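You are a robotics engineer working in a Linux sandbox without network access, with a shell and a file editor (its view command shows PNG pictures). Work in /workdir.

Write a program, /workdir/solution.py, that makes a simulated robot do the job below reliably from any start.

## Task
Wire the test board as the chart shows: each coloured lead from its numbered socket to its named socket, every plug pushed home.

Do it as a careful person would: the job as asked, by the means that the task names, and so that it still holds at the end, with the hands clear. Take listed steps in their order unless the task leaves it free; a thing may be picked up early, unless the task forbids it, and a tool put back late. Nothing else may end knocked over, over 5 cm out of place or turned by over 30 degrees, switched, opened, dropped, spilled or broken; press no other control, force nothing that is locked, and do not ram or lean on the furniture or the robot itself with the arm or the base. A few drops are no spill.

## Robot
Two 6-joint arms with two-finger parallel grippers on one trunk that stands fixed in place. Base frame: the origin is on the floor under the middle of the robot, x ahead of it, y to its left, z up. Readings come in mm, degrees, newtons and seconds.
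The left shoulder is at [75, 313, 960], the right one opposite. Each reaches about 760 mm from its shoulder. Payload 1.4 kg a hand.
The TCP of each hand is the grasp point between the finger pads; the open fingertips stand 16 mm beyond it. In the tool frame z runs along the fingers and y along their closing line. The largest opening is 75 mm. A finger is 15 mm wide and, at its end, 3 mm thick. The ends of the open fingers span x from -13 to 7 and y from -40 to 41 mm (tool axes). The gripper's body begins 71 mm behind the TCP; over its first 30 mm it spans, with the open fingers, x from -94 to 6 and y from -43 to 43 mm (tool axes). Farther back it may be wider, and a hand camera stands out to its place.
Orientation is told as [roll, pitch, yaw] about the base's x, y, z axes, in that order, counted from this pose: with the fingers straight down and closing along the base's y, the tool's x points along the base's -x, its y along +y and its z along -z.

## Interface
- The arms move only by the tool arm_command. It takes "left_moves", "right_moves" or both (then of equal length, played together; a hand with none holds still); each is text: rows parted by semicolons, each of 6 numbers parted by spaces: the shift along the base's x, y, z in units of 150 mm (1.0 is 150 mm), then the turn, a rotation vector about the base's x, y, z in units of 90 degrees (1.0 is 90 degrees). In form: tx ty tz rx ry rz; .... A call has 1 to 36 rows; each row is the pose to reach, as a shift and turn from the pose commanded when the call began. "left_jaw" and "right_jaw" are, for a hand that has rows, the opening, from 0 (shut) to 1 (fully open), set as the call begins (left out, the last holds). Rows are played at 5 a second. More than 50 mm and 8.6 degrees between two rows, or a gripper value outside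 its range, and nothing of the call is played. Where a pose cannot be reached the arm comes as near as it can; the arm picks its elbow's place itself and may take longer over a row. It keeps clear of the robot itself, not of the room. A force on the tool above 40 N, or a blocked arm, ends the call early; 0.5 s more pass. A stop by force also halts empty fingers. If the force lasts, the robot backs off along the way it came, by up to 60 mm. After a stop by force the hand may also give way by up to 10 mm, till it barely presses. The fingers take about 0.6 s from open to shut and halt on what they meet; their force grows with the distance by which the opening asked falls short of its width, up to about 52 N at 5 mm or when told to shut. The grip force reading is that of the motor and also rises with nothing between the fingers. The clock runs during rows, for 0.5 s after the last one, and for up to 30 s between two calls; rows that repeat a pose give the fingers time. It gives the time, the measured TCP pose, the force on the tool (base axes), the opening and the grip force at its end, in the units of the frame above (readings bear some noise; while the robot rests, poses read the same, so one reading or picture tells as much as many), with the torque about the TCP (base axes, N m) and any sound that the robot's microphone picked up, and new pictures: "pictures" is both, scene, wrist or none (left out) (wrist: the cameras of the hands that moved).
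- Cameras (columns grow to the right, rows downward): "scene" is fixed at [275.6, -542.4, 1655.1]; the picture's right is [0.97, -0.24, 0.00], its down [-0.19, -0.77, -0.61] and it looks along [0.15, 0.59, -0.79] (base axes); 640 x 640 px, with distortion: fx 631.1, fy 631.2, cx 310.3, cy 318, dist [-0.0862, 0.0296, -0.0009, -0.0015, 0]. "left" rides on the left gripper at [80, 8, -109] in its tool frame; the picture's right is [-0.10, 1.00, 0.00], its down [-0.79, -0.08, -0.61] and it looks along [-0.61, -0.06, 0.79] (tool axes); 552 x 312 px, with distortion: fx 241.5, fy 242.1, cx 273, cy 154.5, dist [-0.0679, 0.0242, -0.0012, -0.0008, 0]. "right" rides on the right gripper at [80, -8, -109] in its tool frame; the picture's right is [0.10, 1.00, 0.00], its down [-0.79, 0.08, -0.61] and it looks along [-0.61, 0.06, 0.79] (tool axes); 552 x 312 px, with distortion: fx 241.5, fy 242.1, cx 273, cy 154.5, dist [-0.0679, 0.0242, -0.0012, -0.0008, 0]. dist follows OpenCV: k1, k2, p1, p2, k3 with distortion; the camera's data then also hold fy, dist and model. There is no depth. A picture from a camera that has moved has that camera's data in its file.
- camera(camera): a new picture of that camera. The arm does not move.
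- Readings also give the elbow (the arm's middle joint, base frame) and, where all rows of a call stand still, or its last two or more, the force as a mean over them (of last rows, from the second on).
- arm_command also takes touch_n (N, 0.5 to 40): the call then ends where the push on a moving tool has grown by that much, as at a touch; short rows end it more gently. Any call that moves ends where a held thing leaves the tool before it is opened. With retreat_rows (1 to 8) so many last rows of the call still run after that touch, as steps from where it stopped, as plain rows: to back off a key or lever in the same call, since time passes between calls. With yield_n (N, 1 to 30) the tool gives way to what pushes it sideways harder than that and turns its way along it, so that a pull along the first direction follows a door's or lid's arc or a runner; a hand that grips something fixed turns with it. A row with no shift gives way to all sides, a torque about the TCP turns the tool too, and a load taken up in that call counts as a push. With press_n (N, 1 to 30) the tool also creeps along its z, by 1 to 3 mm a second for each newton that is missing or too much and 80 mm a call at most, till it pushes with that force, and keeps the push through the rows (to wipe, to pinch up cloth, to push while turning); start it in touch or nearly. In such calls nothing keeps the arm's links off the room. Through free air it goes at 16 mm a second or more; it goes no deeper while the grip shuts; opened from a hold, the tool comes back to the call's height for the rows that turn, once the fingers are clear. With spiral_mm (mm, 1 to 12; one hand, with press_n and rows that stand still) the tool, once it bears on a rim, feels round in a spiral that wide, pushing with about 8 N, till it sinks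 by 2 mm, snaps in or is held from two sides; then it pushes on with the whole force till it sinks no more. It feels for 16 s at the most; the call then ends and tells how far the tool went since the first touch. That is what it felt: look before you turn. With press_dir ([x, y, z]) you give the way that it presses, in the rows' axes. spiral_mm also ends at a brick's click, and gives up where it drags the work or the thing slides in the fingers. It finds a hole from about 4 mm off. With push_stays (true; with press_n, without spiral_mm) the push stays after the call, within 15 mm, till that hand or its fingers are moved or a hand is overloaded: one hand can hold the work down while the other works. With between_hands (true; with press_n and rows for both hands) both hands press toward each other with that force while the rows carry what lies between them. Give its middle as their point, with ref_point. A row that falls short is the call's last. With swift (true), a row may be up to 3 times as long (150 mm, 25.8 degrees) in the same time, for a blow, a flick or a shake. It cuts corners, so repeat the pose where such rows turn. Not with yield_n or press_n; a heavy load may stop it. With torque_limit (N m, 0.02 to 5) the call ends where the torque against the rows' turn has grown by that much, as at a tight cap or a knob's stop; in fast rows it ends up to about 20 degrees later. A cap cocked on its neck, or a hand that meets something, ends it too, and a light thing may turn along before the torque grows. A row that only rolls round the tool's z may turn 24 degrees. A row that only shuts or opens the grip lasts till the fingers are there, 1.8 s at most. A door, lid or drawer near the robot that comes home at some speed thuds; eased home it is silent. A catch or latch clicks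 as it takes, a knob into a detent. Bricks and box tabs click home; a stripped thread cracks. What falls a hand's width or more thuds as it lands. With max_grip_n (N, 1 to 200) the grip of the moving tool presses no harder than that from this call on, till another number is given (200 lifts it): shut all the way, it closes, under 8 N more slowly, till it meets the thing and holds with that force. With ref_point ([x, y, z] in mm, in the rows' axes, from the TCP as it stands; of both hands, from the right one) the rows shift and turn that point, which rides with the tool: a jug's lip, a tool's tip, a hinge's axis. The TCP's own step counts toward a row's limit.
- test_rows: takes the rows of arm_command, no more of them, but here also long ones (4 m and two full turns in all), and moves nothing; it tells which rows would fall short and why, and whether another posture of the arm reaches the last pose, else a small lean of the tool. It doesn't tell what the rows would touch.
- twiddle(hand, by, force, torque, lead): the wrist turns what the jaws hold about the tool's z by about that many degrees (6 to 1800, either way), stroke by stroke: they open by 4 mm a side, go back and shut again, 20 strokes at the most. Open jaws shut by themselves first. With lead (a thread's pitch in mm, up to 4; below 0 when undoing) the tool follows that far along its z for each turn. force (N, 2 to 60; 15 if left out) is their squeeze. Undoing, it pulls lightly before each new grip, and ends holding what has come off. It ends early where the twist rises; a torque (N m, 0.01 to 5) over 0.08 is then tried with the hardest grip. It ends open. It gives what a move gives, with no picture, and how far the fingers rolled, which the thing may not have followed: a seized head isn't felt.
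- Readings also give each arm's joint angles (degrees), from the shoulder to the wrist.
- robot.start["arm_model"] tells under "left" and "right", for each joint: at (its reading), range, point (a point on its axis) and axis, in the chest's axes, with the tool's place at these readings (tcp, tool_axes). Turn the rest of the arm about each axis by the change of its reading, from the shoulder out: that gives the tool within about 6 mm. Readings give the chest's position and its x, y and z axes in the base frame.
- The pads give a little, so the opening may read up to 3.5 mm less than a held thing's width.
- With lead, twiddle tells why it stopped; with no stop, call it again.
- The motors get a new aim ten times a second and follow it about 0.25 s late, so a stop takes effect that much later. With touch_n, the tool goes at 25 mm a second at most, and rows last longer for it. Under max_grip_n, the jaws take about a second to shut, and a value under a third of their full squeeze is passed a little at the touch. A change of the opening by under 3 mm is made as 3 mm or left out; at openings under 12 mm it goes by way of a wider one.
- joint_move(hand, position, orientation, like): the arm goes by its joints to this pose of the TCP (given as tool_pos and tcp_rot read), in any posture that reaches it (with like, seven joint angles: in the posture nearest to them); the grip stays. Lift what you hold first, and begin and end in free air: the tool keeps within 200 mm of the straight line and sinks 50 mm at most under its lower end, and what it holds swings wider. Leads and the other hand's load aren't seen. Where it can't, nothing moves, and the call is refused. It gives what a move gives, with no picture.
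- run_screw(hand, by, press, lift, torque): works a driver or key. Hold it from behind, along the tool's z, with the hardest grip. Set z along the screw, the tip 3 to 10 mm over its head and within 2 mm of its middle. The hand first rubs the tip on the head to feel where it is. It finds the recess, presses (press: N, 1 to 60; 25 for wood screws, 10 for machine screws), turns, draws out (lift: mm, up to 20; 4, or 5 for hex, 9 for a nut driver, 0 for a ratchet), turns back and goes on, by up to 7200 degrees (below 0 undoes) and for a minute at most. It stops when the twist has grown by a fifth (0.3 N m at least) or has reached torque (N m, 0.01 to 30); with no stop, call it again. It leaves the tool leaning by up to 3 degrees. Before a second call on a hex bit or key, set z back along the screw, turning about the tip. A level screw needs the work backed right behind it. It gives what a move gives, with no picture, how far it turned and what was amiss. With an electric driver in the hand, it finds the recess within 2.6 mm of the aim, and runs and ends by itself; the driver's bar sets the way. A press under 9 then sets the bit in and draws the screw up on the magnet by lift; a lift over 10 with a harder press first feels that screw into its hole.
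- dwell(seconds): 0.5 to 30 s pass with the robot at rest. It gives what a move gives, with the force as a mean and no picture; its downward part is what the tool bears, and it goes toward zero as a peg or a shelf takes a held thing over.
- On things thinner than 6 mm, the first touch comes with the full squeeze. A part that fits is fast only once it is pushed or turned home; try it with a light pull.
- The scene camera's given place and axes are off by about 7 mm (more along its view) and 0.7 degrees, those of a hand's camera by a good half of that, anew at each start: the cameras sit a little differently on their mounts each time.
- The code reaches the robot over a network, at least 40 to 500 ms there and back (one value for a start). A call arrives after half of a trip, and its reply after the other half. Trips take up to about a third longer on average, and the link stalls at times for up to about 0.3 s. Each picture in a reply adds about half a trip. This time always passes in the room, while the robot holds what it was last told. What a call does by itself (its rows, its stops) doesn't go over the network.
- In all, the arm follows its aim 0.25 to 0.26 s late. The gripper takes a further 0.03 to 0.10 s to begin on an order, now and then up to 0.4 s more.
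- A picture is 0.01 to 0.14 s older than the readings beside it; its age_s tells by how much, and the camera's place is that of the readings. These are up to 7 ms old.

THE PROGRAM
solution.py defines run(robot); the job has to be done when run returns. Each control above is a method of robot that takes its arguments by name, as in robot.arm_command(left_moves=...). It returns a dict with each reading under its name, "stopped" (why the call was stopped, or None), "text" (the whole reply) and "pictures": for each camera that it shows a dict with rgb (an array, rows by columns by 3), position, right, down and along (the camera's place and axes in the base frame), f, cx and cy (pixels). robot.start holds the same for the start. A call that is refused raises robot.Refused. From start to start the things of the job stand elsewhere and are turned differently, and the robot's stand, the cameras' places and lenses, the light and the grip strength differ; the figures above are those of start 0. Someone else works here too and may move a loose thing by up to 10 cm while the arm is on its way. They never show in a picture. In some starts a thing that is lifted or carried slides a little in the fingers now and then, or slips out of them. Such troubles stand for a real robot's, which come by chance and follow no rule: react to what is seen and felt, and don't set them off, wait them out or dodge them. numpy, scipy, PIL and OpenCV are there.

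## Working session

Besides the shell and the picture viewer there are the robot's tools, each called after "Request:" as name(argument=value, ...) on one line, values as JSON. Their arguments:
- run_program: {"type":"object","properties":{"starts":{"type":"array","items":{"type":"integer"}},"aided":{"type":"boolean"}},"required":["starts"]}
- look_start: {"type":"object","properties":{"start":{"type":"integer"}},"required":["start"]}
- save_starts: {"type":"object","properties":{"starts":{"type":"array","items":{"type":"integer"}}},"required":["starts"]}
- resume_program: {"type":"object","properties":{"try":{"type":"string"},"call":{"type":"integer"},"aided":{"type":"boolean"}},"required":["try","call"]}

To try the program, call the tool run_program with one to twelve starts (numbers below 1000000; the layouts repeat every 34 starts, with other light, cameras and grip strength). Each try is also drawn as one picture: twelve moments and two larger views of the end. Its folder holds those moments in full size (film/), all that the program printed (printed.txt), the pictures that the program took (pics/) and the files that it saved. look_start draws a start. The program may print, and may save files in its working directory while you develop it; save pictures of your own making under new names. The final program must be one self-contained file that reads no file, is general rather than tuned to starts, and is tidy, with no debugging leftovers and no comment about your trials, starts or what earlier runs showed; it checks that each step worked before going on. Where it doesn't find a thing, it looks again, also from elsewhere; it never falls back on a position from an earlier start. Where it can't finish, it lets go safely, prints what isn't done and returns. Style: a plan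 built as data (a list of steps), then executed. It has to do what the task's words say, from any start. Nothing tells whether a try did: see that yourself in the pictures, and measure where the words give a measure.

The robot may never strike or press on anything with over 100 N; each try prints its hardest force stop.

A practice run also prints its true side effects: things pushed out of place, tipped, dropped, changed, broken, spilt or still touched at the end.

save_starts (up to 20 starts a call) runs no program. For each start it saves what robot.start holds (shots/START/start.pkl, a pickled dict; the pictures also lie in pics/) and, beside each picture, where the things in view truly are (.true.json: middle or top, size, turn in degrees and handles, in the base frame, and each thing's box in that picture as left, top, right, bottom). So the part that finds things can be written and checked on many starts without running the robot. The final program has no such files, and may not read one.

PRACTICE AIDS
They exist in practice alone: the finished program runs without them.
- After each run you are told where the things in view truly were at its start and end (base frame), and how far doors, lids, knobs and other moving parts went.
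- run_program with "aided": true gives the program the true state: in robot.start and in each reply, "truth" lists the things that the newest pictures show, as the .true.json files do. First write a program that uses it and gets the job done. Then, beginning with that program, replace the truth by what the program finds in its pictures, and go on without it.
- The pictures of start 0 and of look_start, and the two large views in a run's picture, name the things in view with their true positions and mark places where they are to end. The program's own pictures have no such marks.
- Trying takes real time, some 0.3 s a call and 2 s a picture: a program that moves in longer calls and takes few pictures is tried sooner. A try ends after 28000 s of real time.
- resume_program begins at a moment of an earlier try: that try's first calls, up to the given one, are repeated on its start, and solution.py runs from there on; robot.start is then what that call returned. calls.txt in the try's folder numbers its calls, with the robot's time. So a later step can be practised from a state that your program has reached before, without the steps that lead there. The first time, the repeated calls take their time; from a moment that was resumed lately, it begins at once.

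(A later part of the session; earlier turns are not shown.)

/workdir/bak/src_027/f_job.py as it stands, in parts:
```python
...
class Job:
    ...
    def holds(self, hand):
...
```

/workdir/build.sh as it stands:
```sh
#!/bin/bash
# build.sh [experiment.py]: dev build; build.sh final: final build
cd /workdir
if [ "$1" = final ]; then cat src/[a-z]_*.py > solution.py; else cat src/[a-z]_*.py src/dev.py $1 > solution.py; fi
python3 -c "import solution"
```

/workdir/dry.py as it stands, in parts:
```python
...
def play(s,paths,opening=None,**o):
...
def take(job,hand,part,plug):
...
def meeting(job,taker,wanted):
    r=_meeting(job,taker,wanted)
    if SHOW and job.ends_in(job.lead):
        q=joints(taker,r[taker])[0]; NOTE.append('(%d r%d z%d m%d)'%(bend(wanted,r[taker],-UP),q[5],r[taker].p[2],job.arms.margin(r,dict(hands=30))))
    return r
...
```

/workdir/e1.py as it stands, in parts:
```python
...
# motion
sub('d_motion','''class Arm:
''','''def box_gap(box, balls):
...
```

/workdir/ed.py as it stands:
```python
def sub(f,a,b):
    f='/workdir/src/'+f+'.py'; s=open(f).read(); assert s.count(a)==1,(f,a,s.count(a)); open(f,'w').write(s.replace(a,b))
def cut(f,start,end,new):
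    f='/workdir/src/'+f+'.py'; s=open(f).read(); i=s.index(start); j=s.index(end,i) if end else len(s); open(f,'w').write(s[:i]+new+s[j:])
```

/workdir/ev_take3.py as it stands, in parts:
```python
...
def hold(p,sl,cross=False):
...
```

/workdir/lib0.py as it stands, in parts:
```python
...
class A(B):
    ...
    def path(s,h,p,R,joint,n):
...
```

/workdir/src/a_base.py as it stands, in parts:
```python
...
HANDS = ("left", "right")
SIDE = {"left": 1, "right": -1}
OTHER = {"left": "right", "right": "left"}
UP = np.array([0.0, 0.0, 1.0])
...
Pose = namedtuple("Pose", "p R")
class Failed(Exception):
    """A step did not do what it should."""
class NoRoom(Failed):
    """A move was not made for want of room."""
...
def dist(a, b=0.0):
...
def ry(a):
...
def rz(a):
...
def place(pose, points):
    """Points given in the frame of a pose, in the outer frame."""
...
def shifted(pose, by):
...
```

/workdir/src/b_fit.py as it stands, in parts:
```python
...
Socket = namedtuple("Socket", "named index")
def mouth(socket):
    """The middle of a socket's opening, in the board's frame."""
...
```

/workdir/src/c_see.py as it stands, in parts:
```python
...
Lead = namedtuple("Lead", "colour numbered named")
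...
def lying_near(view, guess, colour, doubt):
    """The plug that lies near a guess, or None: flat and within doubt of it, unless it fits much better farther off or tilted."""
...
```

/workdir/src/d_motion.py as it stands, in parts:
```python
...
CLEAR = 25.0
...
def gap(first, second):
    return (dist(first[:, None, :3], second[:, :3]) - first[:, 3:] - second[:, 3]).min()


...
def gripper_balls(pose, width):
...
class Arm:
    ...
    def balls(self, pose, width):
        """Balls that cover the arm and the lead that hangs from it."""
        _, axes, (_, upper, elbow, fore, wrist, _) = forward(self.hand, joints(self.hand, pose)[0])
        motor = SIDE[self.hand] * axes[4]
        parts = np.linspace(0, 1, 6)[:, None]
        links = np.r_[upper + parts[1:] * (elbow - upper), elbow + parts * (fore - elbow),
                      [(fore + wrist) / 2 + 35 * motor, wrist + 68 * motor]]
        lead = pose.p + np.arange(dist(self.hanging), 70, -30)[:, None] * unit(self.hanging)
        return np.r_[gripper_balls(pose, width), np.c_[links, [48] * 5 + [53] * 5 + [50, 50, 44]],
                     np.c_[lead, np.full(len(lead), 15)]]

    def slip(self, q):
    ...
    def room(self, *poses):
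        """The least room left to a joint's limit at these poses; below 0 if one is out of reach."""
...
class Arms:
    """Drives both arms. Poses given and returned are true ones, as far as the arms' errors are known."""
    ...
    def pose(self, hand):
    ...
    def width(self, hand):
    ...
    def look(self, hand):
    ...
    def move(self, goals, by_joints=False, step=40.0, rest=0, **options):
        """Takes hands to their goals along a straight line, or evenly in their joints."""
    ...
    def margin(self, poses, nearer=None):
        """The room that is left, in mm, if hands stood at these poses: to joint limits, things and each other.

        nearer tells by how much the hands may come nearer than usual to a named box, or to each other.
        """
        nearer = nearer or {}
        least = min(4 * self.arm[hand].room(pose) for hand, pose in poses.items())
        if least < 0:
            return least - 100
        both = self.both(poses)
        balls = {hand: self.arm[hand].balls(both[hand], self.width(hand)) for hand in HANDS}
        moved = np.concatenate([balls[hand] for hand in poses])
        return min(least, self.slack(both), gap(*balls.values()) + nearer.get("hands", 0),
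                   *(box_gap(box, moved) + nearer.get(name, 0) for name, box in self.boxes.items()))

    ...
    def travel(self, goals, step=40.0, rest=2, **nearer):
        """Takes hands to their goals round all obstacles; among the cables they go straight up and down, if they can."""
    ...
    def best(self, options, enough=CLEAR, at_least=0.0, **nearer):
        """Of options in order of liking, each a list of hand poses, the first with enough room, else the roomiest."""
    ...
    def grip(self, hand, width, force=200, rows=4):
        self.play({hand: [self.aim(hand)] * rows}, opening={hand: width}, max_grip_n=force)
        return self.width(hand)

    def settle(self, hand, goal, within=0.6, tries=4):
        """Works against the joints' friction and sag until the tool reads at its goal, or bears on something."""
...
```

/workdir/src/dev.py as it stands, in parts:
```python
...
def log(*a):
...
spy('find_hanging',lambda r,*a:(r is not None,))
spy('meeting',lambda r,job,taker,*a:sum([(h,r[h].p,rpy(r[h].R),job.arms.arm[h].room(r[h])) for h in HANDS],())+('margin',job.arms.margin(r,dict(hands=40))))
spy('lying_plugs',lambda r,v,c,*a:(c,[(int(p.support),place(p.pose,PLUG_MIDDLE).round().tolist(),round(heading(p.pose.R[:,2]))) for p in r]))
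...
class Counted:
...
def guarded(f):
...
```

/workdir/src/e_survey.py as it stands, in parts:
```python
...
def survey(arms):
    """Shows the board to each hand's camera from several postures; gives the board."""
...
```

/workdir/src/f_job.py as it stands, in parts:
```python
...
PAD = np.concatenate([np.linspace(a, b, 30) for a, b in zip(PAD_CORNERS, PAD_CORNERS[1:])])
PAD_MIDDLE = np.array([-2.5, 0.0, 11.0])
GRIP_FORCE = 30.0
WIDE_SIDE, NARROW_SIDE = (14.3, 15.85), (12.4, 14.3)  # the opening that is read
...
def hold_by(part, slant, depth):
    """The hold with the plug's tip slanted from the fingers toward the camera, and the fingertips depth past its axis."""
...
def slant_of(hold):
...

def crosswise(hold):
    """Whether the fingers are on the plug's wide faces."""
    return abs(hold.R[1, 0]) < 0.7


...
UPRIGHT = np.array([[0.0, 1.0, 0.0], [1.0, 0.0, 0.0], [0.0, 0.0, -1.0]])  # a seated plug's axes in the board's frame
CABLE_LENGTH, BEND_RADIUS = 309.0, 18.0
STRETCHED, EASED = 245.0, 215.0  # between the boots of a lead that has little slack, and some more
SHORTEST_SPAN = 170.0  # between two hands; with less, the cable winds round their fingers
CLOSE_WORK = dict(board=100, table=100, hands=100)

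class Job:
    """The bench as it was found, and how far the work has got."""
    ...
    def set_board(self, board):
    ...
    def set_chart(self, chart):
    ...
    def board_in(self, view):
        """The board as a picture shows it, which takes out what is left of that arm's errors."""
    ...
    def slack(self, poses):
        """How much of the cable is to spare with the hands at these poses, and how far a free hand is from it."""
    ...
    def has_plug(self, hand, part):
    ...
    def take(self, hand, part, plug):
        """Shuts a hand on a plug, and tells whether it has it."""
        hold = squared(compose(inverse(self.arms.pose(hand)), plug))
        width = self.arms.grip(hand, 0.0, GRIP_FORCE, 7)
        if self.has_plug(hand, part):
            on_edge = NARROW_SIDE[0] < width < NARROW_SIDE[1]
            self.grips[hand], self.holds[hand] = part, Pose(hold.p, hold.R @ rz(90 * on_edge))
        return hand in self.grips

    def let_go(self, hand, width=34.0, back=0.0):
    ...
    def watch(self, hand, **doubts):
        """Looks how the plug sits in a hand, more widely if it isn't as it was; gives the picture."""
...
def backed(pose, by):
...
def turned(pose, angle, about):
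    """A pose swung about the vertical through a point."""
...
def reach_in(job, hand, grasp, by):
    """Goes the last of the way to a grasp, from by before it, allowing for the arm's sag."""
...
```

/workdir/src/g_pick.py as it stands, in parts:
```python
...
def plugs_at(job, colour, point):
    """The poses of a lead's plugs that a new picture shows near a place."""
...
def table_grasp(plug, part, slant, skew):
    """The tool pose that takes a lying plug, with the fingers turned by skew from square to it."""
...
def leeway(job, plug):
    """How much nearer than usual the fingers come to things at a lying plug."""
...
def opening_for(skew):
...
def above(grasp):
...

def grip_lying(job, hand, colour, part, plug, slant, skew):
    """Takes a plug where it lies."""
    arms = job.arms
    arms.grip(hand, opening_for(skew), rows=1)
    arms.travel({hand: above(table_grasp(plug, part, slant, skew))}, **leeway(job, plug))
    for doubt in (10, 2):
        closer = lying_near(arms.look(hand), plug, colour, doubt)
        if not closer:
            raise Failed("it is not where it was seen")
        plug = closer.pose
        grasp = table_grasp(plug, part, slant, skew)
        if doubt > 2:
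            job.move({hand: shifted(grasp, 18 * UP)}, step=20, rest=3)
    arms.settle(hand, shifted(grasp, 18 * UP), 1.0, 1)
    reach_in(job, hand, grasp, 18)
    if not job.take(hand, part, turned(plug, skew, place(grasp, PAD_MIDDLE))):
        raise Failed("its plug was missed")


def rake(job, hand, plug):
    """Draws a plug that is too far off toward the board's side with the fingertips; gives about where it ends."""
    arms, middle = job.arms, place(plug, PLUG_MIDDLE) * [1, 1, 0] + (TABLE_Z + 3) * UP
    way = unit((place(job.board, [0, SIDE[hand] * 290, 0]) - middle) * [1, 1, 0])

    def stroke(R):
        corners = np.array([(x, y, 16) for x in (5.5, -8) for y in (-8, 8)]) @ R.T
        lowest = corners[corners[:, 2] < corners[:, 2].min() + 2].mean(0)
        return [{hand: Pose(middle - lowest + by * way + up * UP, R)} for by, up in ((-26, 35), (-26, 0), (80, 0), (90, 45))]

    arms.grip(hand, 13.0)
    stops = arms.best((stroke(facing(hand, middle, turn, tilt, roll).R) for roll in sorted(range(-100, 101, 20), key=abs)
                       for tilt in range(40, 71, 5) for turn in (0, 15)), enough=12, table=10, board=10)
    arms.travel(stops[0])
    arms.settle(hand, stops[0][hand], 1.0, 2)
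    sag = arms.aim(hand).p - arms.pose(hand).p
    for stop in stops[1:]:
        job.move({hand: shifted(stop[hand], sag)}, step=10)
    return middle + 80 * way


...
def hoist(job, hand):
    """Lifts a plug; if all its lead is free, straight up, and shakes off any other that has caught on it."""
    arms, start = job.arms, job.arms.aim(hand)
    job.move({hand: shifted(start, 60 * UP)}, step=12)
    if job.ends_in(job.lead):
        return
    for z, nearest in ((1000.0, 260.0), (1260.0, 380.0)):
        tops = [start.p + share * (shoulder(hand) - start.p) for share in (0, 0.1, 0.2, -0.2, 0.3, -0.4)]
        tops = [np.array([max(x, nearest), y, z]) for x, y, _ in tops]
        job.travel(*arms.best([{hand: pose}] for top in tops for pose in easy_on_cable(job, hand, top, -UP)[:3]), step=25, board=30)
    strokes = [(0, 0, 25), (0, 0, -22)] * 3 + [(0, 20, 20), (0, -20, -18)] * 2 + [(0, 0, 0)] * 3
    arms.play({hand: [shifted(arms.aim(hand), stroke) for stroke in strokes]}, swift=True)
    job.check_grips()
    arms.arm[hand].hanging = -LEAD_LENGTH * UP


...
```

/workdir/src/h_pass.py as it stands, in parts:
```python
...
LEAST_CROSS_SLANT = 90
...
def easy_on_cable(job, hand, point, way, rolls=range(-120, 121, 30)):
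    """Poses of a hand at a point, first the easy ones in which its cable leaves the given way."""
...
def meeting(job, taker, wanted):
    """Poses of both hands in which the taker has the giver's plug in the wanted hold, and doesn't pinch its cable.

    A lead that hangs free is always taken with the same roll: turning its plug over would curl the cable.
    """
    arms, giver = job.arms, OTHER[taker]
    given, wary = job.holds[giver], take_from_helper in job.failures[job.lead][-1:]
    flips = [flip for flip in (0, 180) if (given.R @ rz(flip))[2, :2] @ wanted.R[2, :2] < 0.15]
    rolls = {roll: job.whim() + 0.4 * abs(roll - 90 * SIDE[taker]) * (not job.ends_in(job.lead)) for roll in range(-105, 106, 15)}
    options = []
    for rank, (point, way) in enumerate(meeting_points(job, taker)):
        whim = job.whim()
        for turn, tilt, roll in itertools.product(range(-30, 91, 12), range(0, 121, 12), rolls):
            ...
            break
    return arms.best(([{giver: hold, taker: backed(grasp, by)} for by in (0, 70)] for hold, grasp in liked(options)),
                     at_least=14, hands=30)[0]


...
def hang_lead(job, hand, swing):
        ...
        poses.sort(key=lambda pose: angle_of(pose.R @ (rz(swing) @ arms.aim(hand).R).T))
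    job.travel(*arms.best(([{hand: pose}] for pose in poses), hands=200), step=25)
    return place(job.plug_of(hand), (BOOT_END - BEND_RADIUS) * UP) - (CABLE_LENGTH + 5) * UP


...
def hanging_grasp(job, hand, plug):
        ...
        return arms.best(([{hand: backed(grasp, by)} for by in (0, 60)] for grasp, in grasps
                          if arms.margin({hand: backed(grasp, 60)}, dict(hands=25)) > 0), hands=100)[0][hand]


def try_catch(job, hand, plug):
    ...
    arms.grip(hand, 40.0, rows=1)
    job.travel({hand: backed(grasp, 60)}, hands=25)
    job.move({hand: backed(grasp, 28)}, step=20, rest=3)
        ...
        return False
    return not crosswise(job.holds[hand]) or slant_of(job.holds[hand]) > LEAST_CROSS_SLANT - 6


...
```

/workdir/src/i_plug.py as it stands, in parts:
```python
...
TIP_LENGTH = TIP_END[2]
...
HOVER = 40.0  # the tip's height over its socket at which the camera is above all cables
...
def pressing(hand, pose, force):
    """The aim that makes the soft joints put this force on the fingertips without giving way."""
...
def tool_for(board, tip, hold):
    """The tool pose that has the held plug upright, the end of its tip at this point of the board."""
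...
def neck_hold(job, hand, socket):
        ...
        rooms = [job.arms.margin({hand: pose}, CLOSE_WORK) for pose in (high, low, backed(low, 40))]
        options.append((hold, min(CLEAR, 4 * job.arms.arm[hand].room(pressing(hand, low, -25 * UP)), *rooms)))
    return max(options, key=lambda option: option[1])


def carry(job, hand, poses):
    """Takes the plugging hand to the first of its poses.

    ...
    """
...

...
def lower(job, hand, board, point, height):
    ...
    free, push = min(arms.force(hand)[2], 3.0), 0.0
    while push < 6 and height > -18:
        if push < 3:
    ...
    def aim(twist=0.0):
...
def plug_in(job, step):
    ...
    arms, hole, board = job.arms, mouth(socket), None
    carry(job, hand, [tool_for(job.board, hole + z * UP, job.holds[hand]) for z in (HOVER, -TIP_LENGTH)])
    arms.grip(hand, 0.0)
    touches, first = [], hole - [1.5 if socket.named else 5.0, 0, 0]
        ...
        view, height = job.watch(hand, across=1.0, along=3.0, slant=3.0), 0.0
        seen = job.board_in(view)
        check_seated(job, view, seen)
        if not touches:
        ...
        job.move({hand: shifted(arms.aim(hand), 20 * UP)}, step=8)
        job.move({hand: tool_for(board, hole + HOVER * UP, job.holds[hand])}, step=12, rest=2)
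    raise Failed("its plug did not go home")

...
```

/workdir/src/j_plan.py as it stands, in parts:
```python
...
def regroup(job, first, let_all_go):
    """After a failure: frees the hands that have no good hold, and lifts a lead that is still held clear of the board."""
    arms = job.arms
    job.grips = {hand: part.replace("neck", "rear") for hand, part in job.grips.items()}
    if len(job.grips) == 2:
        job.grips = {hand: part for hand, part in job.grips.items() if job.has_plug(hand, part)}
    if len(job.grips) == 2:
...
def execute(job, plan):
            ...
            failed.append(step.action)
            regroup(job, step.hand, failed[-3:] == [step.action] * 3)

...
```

```bash
cd /workdir && python3 - <<'E'
import sys; sys.path.insert(0,'/workdir')
from ed import *
# margin with its own allowance for a hanging lead
sub('d_motion','''        """Balls that cover the arm and the lead that hangs from it."""''','''        """Balls that cover the arm, and others for the lead that hangs from it."""''')
sub('d_motion','''        return np.r_[gripper_balls(pose, width), np.c_[links, [48] * 5 + [53] * 5 + [50, 50, 44]],
                     np.c_[lead, np.full(len(lead), 15)]]
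''','''        return (np.r_[gripper_balls(pose, width), np.c_[links, [48] * 5 + [53] * 5 + [50, 50, 44]]],
                np.c_[lead, np.full(len(lead), 15)])
''')
sub('d_motion','''    return (dist(first[:, None, :3], second[:, :3]) - first[:, 3:] - second[:, 3]).min()''',
'''    return (dist(first[:, None, :3], second[:, :3]) - first[:, 3:] - second[:, 3]).min(initial=np.inf)''')
sub('d_motion','''        nearer tells by how much the hands may come nearer than usual to a named box, or to each other.''',
'''        nearer tells by how much they may come nearer than usual to a named box, a hanging "lead" or the other "hand".''')
sub('d_motion','''        moved = np.concatenate([balls[hand] for hand in poses])
        return min(least, self.slack(both), gap(*balls.values()) + nearer.get("hands", 0),
''','''        moved = np.concatenate([part for hand in poses for part in balls[hand]])
        return min(least, self.slack(both), gap(balls["left"][0], balls["right"][0]) + nearer.get("hand", 0),
                   *(gap(balls[hand][0], balls[OTHER[hand]][1]) + nearer.get("lead", 0) for hand in HANDS),
''')
sub('f_job','CLOSE_WORK = dict(board=100, table=100, hands=100)','CLOSE_WORK = dict(board=100, table=100, hand=100, lead=100)')
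sub('h_pass','at_least=14, hands=30)[0]','at_least=14, hand=30, lead=30)[0]')
sub('h_pass','for pose in poses), hands=200), step=25)','for pose in poses), hand=200, lead=200), step=25)')
sub('h_pass','dict(hands=25)) > 0), hands=100)[0][hand]','dict(lead=25)) > 0), lead=100)[0][hand]')
sub('h_pass','job.travel({hand: backed(grasp, 60)}, hands=25)','job.travel({hand: backed(grasp, 60)}, lead=25)')
sub('dev','dict(hands=40)','dict(hand=40,lead=40)')
# a grip that is stopped has nothing
sub('d_motion','''        self.play({hand: [self.aim(hand)] * rows}, opening={hand: width}, max_grip_n=force)
        return self.width(hand)
''','''        return self.play({hand: [self.aim(hand)] * rows}, opening={hand: width}, max_grip_n=force)
''')
sub('f_job','''        width = self.arms.grip(hand, 0.0, GRIP_FORCE, 7)
        if self.has_plug(hand, part):
            on_edge = NARROW_SIDE[0] < width < NARROW_SIDE[1]
''','''        if self.arms.grip(hand, 0.0, GRIP_FORCE, 7) and self.has_plug(hand, part):
            on_edge = NARROW_SIDE[0] < self.arms.width(hand) < NARROW_SIDE[1]
''')
# table pick
cut('g_pick','def grip_lying','def rake','''def grip_lying(job, hand, colour, part, plug, slant, skew):
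    """Takes a plug where it lies. The fingers close in on it before they go right down, so as not to wedge on a cable."""
    arms = job.arms
    arms.grip(hand, opening_for(skew), rows=1)
    arms.travel({hand: above(table_grasp(plug, part, slant, skew))}, **leeway(job, plug))
    for doubt in (10, 2):
        closer = lying_near(arms.look(hand), plug, colour, doubt)
        if not closer:
            raise Failed("it is not where it was seen")
        plug = closer.pose
        grasp = table_grasp(plug, part, slant, skew)
        if arms.arm[hand].room(grasp, shifted(grasp, 18 * UP)) < -3:
            raise NoRoom("it lies farther off than it seemed")
        if doubt > 2:
            job.move({hand: shifted(grasp, 18 * UP)}, step=20, rest=3)
    arms.settle(hand, shifted(grasp, 18 * UP), 1.0, 1)
    reach_in(job, hand, shifted(grasp, CABLE_WIDTH * UP), 18)
    arms.grip(hand, 20.0, 7.0)
    job.move({hand: shifted(arms.aim(hand), (grasp.p - arms.pose(hand).p) * UP)}, rest=2)
    if not job.take(hand, part, turned(plug, skew, place(grasp, PAD_MIDDLE))):
        raise Failed("its plug was missed")


''')
sub('f_job','CABLE_LENGTH, BEND_RADIUS = 309.0, 18.0','CABLE_LENGTH, CABLE_WIDTH, BEND_RADIUS = 309.0, 4.0, 18.0')
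sub('g_pick','''        job.travel(*arms.best([{hand: pose}] for top in tops for pose in easy_on_cable(job, hand, top, -UP)[:3]), step=25, board=30)
''','''        poses = (pose for top in tops for pose in easy_on_cable(job, hand, top, -UP, SIDE[hand] * np.arange(0, 121, 30))[:3])
        job.travel(*arms.best([{hand: pose}] for pose in poses), step=25, board=30)
''')
# catch: look at the hold
sub('f_job','''def crosswise(hold):''','''def depth_of(hold):
    """How far the fingertips reach past a held plug's axis."""
    x, _, z = hold.R[:, 2]
    return ((PAD - hold.p) @ [-z, 0, x] * np.sign(x)).max()


def crosswise(hold):''')
sub('h_pass','''    return not crosswise(job.holds[hand]) or slant_of(job.holds[hand]) > LEAST_CROSS_SLANT - 6
''','''    hold = job.holds[hand]
    job.watch(hand, across=2.5, along=2.5, slant=5.0)
    return depth_of(job.holds[hand]) > 2 and (not crosswise(hold) or slant_of(hold) > LEAST_CROSS_SLANT - 6)
''')
# plugging
sub('i_plug','''        options.append((hold, min(CLEAR, 4 * job.arms.arm[hand].room(pressing(hand, low, -25 * UP)), *rooms)))
''','''        steeper = tool_for(job.board, mouth(socket) + HOVER * UP, hold_by("neck", slant - 6, 8))
        reach = job.arms.arm[hand].room
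        options.append((hold, min(CLEAR, 4 * reach(pressing(hand, low, -25 * UP)), 4 * reach(steeper) + 24, *rooms)))
''')
sub('i_plug','''def carry(job, hand, poses):''','''def hover(job, hand, board, socket):
    """The tool pose that has the plug over its socket: lower than usual, if the arm can't reach that high."""
    poses = [tool_for(board, mouth(socket) + (HOVER - less) * UP, job.holds[hand]) for less in (0, 8, 16, 24)]
    return max(poses, key=lambda pose: min(job.arms.arm[hand].room(pose), 2))


def carry(job, hand, poses):''')
sub('i_plug','''    carry(job, hand, [tool_for(job.board, hole + z * UP, job.holds[hand]) for z in (HOVER, -TIP_LENGTH)])
''','''    carry(job, hand, [hover(job, hand, job.board, socket), tool_for(job.board, hole - TIP_LENGTH * UP, job.holds[hand])])
''')
sub('i_plug','''        job.move({hand: tool_for(board, hole + HOVER * UP, job.holds[hand])}, step=12, rest=2)
''','''        job.move({hand: hover(job, hand, board, socket)}, step=12, rest=2)
''')
sub('i_plug','''        seen = job.board_in(view)
        check_seated''','''        if abs(slant_of(job.holds[hand]) - slant_of(step.hold)) > 15:
            raise Failed("its plug has turned in the fingers")
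        seen = job.board_in(view)
        check_seated''')
sub('i_plug','while push < 6 and height > -18:','while push < 6 and height > -20:')
# regroup
sub('j_plan','''    job.grips = {hand: part.replace("neck", "rear") for hand, part in job.grips.items()}
    if len(job.grips) == 2:
''','''    if job.grips.get(first) == "neck" and not job.has_plug(first, "neck"):
        job.grips[first] = "rear"
    if len(job.grips) == 2:
''')
sub('j_plan','''            regroup(job, step.hand, failed[-3:]''','''            if step.action is plug_in and step.hand in job.grips and all(job.has_plug(*grip) for grip in job.grips.items()):
                job.grips[step.hand] = "rear"  # the hold is in doubt, so it is taken anew
            regroup(job, step.hand, failed[-3:]''')
E
grep -n "hands" src/[a-z]_*.py | grep -v '"""' | head; grep -n "arms.grip(" src/*.py | grep -v "^src/[a-z_]*.py:[0-9]*: *\(job\.\|self\.\)\?arms.grip"; sed -i 's/dict(hands=30)/dict(hand=30,lead=30)/' dry.py; cat exp_inject.py | head -20
cat > exp.py <<'E'
MAXFAIL=9
import os
K=(int(os.getcwd().split('start')[-1])//34)%2
def old_grip(job, hand, colour, part, plug, slant, skew):
    arms = job.arms
    arms.grip(hand, opening_for(skew), rows=1)
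    arms.travel({hand: above(table_grasp(plug, part, slant, skew))}, **leeway(job, plug))
    for doubt in (10, 2):
        closer = lying_near(arms.look(hand), plug, colour, doubt)
        plug = closer.pose
        grasp = table_grasp(plug, part, slant, skew)
        if doubt > 2:
            job.move({hand: shifted(grasp, 18 * UP)}, step=20, rest=3)
    arms.settle(hand, shifted(grasp, 18 * UP), 1.0, 1)
    reach_in(job, hand, grasp, 18)
    if not job.take(hand, part, turned(plug, skew, place(grasp, PAD_MIDDLE))):
        raise Failed("its plug was missed")
def test(robot):
    job=Job(Arms(Counted(robot))); a=job.arms
    job.set_board(survey(a)); job.set_chart(Pose(np.array([728,-114,741.]),rz(13.9)@ry(30)))
    job.lead=Lead('yellow',Socket(False,7),Socket(True,6))
    P=sorted(plugs_at(job,'yellow',np.array([355,-226,747.])),key=lambda p:-p.p[0])
    for n in range(3):
        for p in P:
            log('TRY',K,n)
            try:
                (grip_lying if K else old_grip)(job,'right','yellow','rear',p,-65,0)
                log('GOT',a.width('right'),a.pose('right').p[2]); job.move({'right':shifted(a.aim('right'),25*UP)},step=12); job.watch('right',across=2.5,along=2.5,slant=5.0); log('DEPTH',depth_of(job.holds['right']),a.width('right')); job.move({'right':shifted(a.aim('right'),-25*UP)},step=12)
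            except Failed as e: log('NOT',e)
            job.let_go('right',24,back=50)
run=guarded(test)
E
./build.sh exp.py
```

```text
src/d_motion.py:91:        self.adrift = set()  # hands whose aim is in doubt since a stop
src/d_motion.py:94:        self.slack = lambda poses: np.inf  # of whatever ties the hands
src/f_job.py:67:SHORTEST_SPAN = 170.0  # between two hands; with less, the cable winds round their fingers
src/j_plan.py:5:# A step is due when so many ends of its lead are plugged in, and the hands hold it by just these parts.
src/f_job.py:160:        if self.arms.grip(hand, 0.0, GRIP_FORCE, 7) and self.has_plug(hand, part):
import os
MAXFAIL=7
K=int(os.getcwd().split('start')[-1])%4 if 'start' in os.getcwd() else -1
_done=set()
def once(*k):
    if k in _done: return False
    _done.add(k); log('INJECT',*k); return True
def drop(job,hand):
    a=job.arms; a.grip(hand,30); a.grip(hand,0); job.check_grips()
def after(name,g):
    f=globals()[name]
    def h(job,hand,*a):
        r=f(job,hand,*a); g(job,hand); return r
    globals()[name]=h
def on_carry(job,hand):
    c=job.lead.colour
    if K==0 and c=='purple' and job.ends_in(job.lead) and once('tether'): drop(job,hand)
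    if K==3 and c=='blue' and len(job.grips)==2 and once('helper'): drop(job,OTHER[hand])
after('carry',on_carry)
after('hang_lead',lambda job,hand: K==1 and job.lead.colour=='green' and once('hang') and drop(job,hand))
Traceback (most recent call last):
  File "<string>", line 1, in <module>
    import solution
  File "/workdir/solution.py", line 2438, in <module>
    K=(int(os.getcwd().split('start')[-1])//34)%2
       ~~~^^^^^^^^^^^^^^^^^^^^^^^^^^^^^^^^
ValueError: invalid literal for int() with base 10: '/workdir'
```

```bash
cd /workdir; cat exp.py; ls; wc -l src/*.py
```

```text
MAXFAIL=9
import os
K=(int(os.getcwd().split('start')[-1])//34)%2
def old_grip(job, hand, colour, part, plug, slant, skew):
    arms = job.arms
    arms.grip(hand, opening_for(skew), rows=1)
    arms.travel({hand: above(table_grasp(plug, part, slant, skew))}, **leeway(job, plug))
    for doubt in (10, 2):
        closer = lying_near(arms.look(hand), plug, colour, doubt)
        plug = closer.pose
        grasp = table_grasp(plug, part, slant, skew)
        if doubt > 2:
            job.move({hand: shifted(grasp, 18 * UP)}, step=20, rest=3)
    arms.settle(hand, shifted(grasp, 18 * UP), 1.0, 1)
    reach_in(job, hand, grasp, 18)
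    if not job.take(hand, part, turned(plug, skew, place(grasp, PAD_MIDDLE))):
        raise Failed("its plug was missed")
def test(robot):
    job=Job(Arms(Counted(robot))); a=job.arms
    job.set_board(survey(a)); job.set_chart(Pose(np.array([728,-114,741.]),rz(13.9)@ry(30)))
    job.lead=Lead('yellow',Socket(False,7),Socket(True,6))
    P=sorted(plugs_at(job,'yellow',np.array([355,-226,747.])),key=lambda p:-p.p[0])
    for n in range(3):
        for p in P:
            log('TRY',K,n)
            try:
                (grip_lying if K else old_grip)(job,'right','yellow','rear',p,-65,0)
                log('GOT',a.width('right'),a.pose('right').p[2]); job.move({'right':shifted(a.aim('right'),25*UP)},step=12); job.watch('right',across=2.5,along=2.5,slant=5.0); log('DEPTH',depth_of(job.holds['right']),a.width('right')); job.move({'right':shifted(a.aim('right'),-25*UP)},step=12)
            except Failed as e: log('NOT',e)
            job.let_go('right',24,back=50)
run=guarded(test)
I
K
L
P.py
S
T.py
ba.py
ba_views.pkl
bak
boards.npy
build.sh
cal016.pkl
d1.txt
d2.txt
dry.py
e1.py
e2.py
ed.py
ev_cam.py
ev_cam2.py
ev_foot.py
ev_gape.py
ev_gape2.py
ev_h2.py
ev_hang.py
ev_low.py
ev_pick.py
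ev_pinch.py
ev_range.py
ev_steps.py
ev_take.py
ev_take2.py
ev_take3.py
ev_take4.py
exp.py
exp_inject.py
exp_wire.py
fails.py
firsts.py
gape.pkl
hang_test.py
ins.py
ins2.py
ins3.py
ins4.py
ins5.py
kin.py
lib0.py
m.py
mont.py
nf.py
paths.py
pics
reach.py
runs
shots
show.sh
snaps.py
solution.py
src
start0
sweep.py
t.py
t1.py
t2.py
t3.py
t4.py
t5.py
touch_test.py
touches.py
tr.py
v
vm.py
   205 src/a_base.py
   281 src/b_fit.py
   289 src/c_see.py
   288 src/d_motion.py
   139 src/dev.py
   100 src/e_survey.py
   230 src/f_job.py
   232 src/g_pick.py
   231 src/h_pass.py
   307 src/i_plug.py
   133 src/j_plan.py
  2435 total
```

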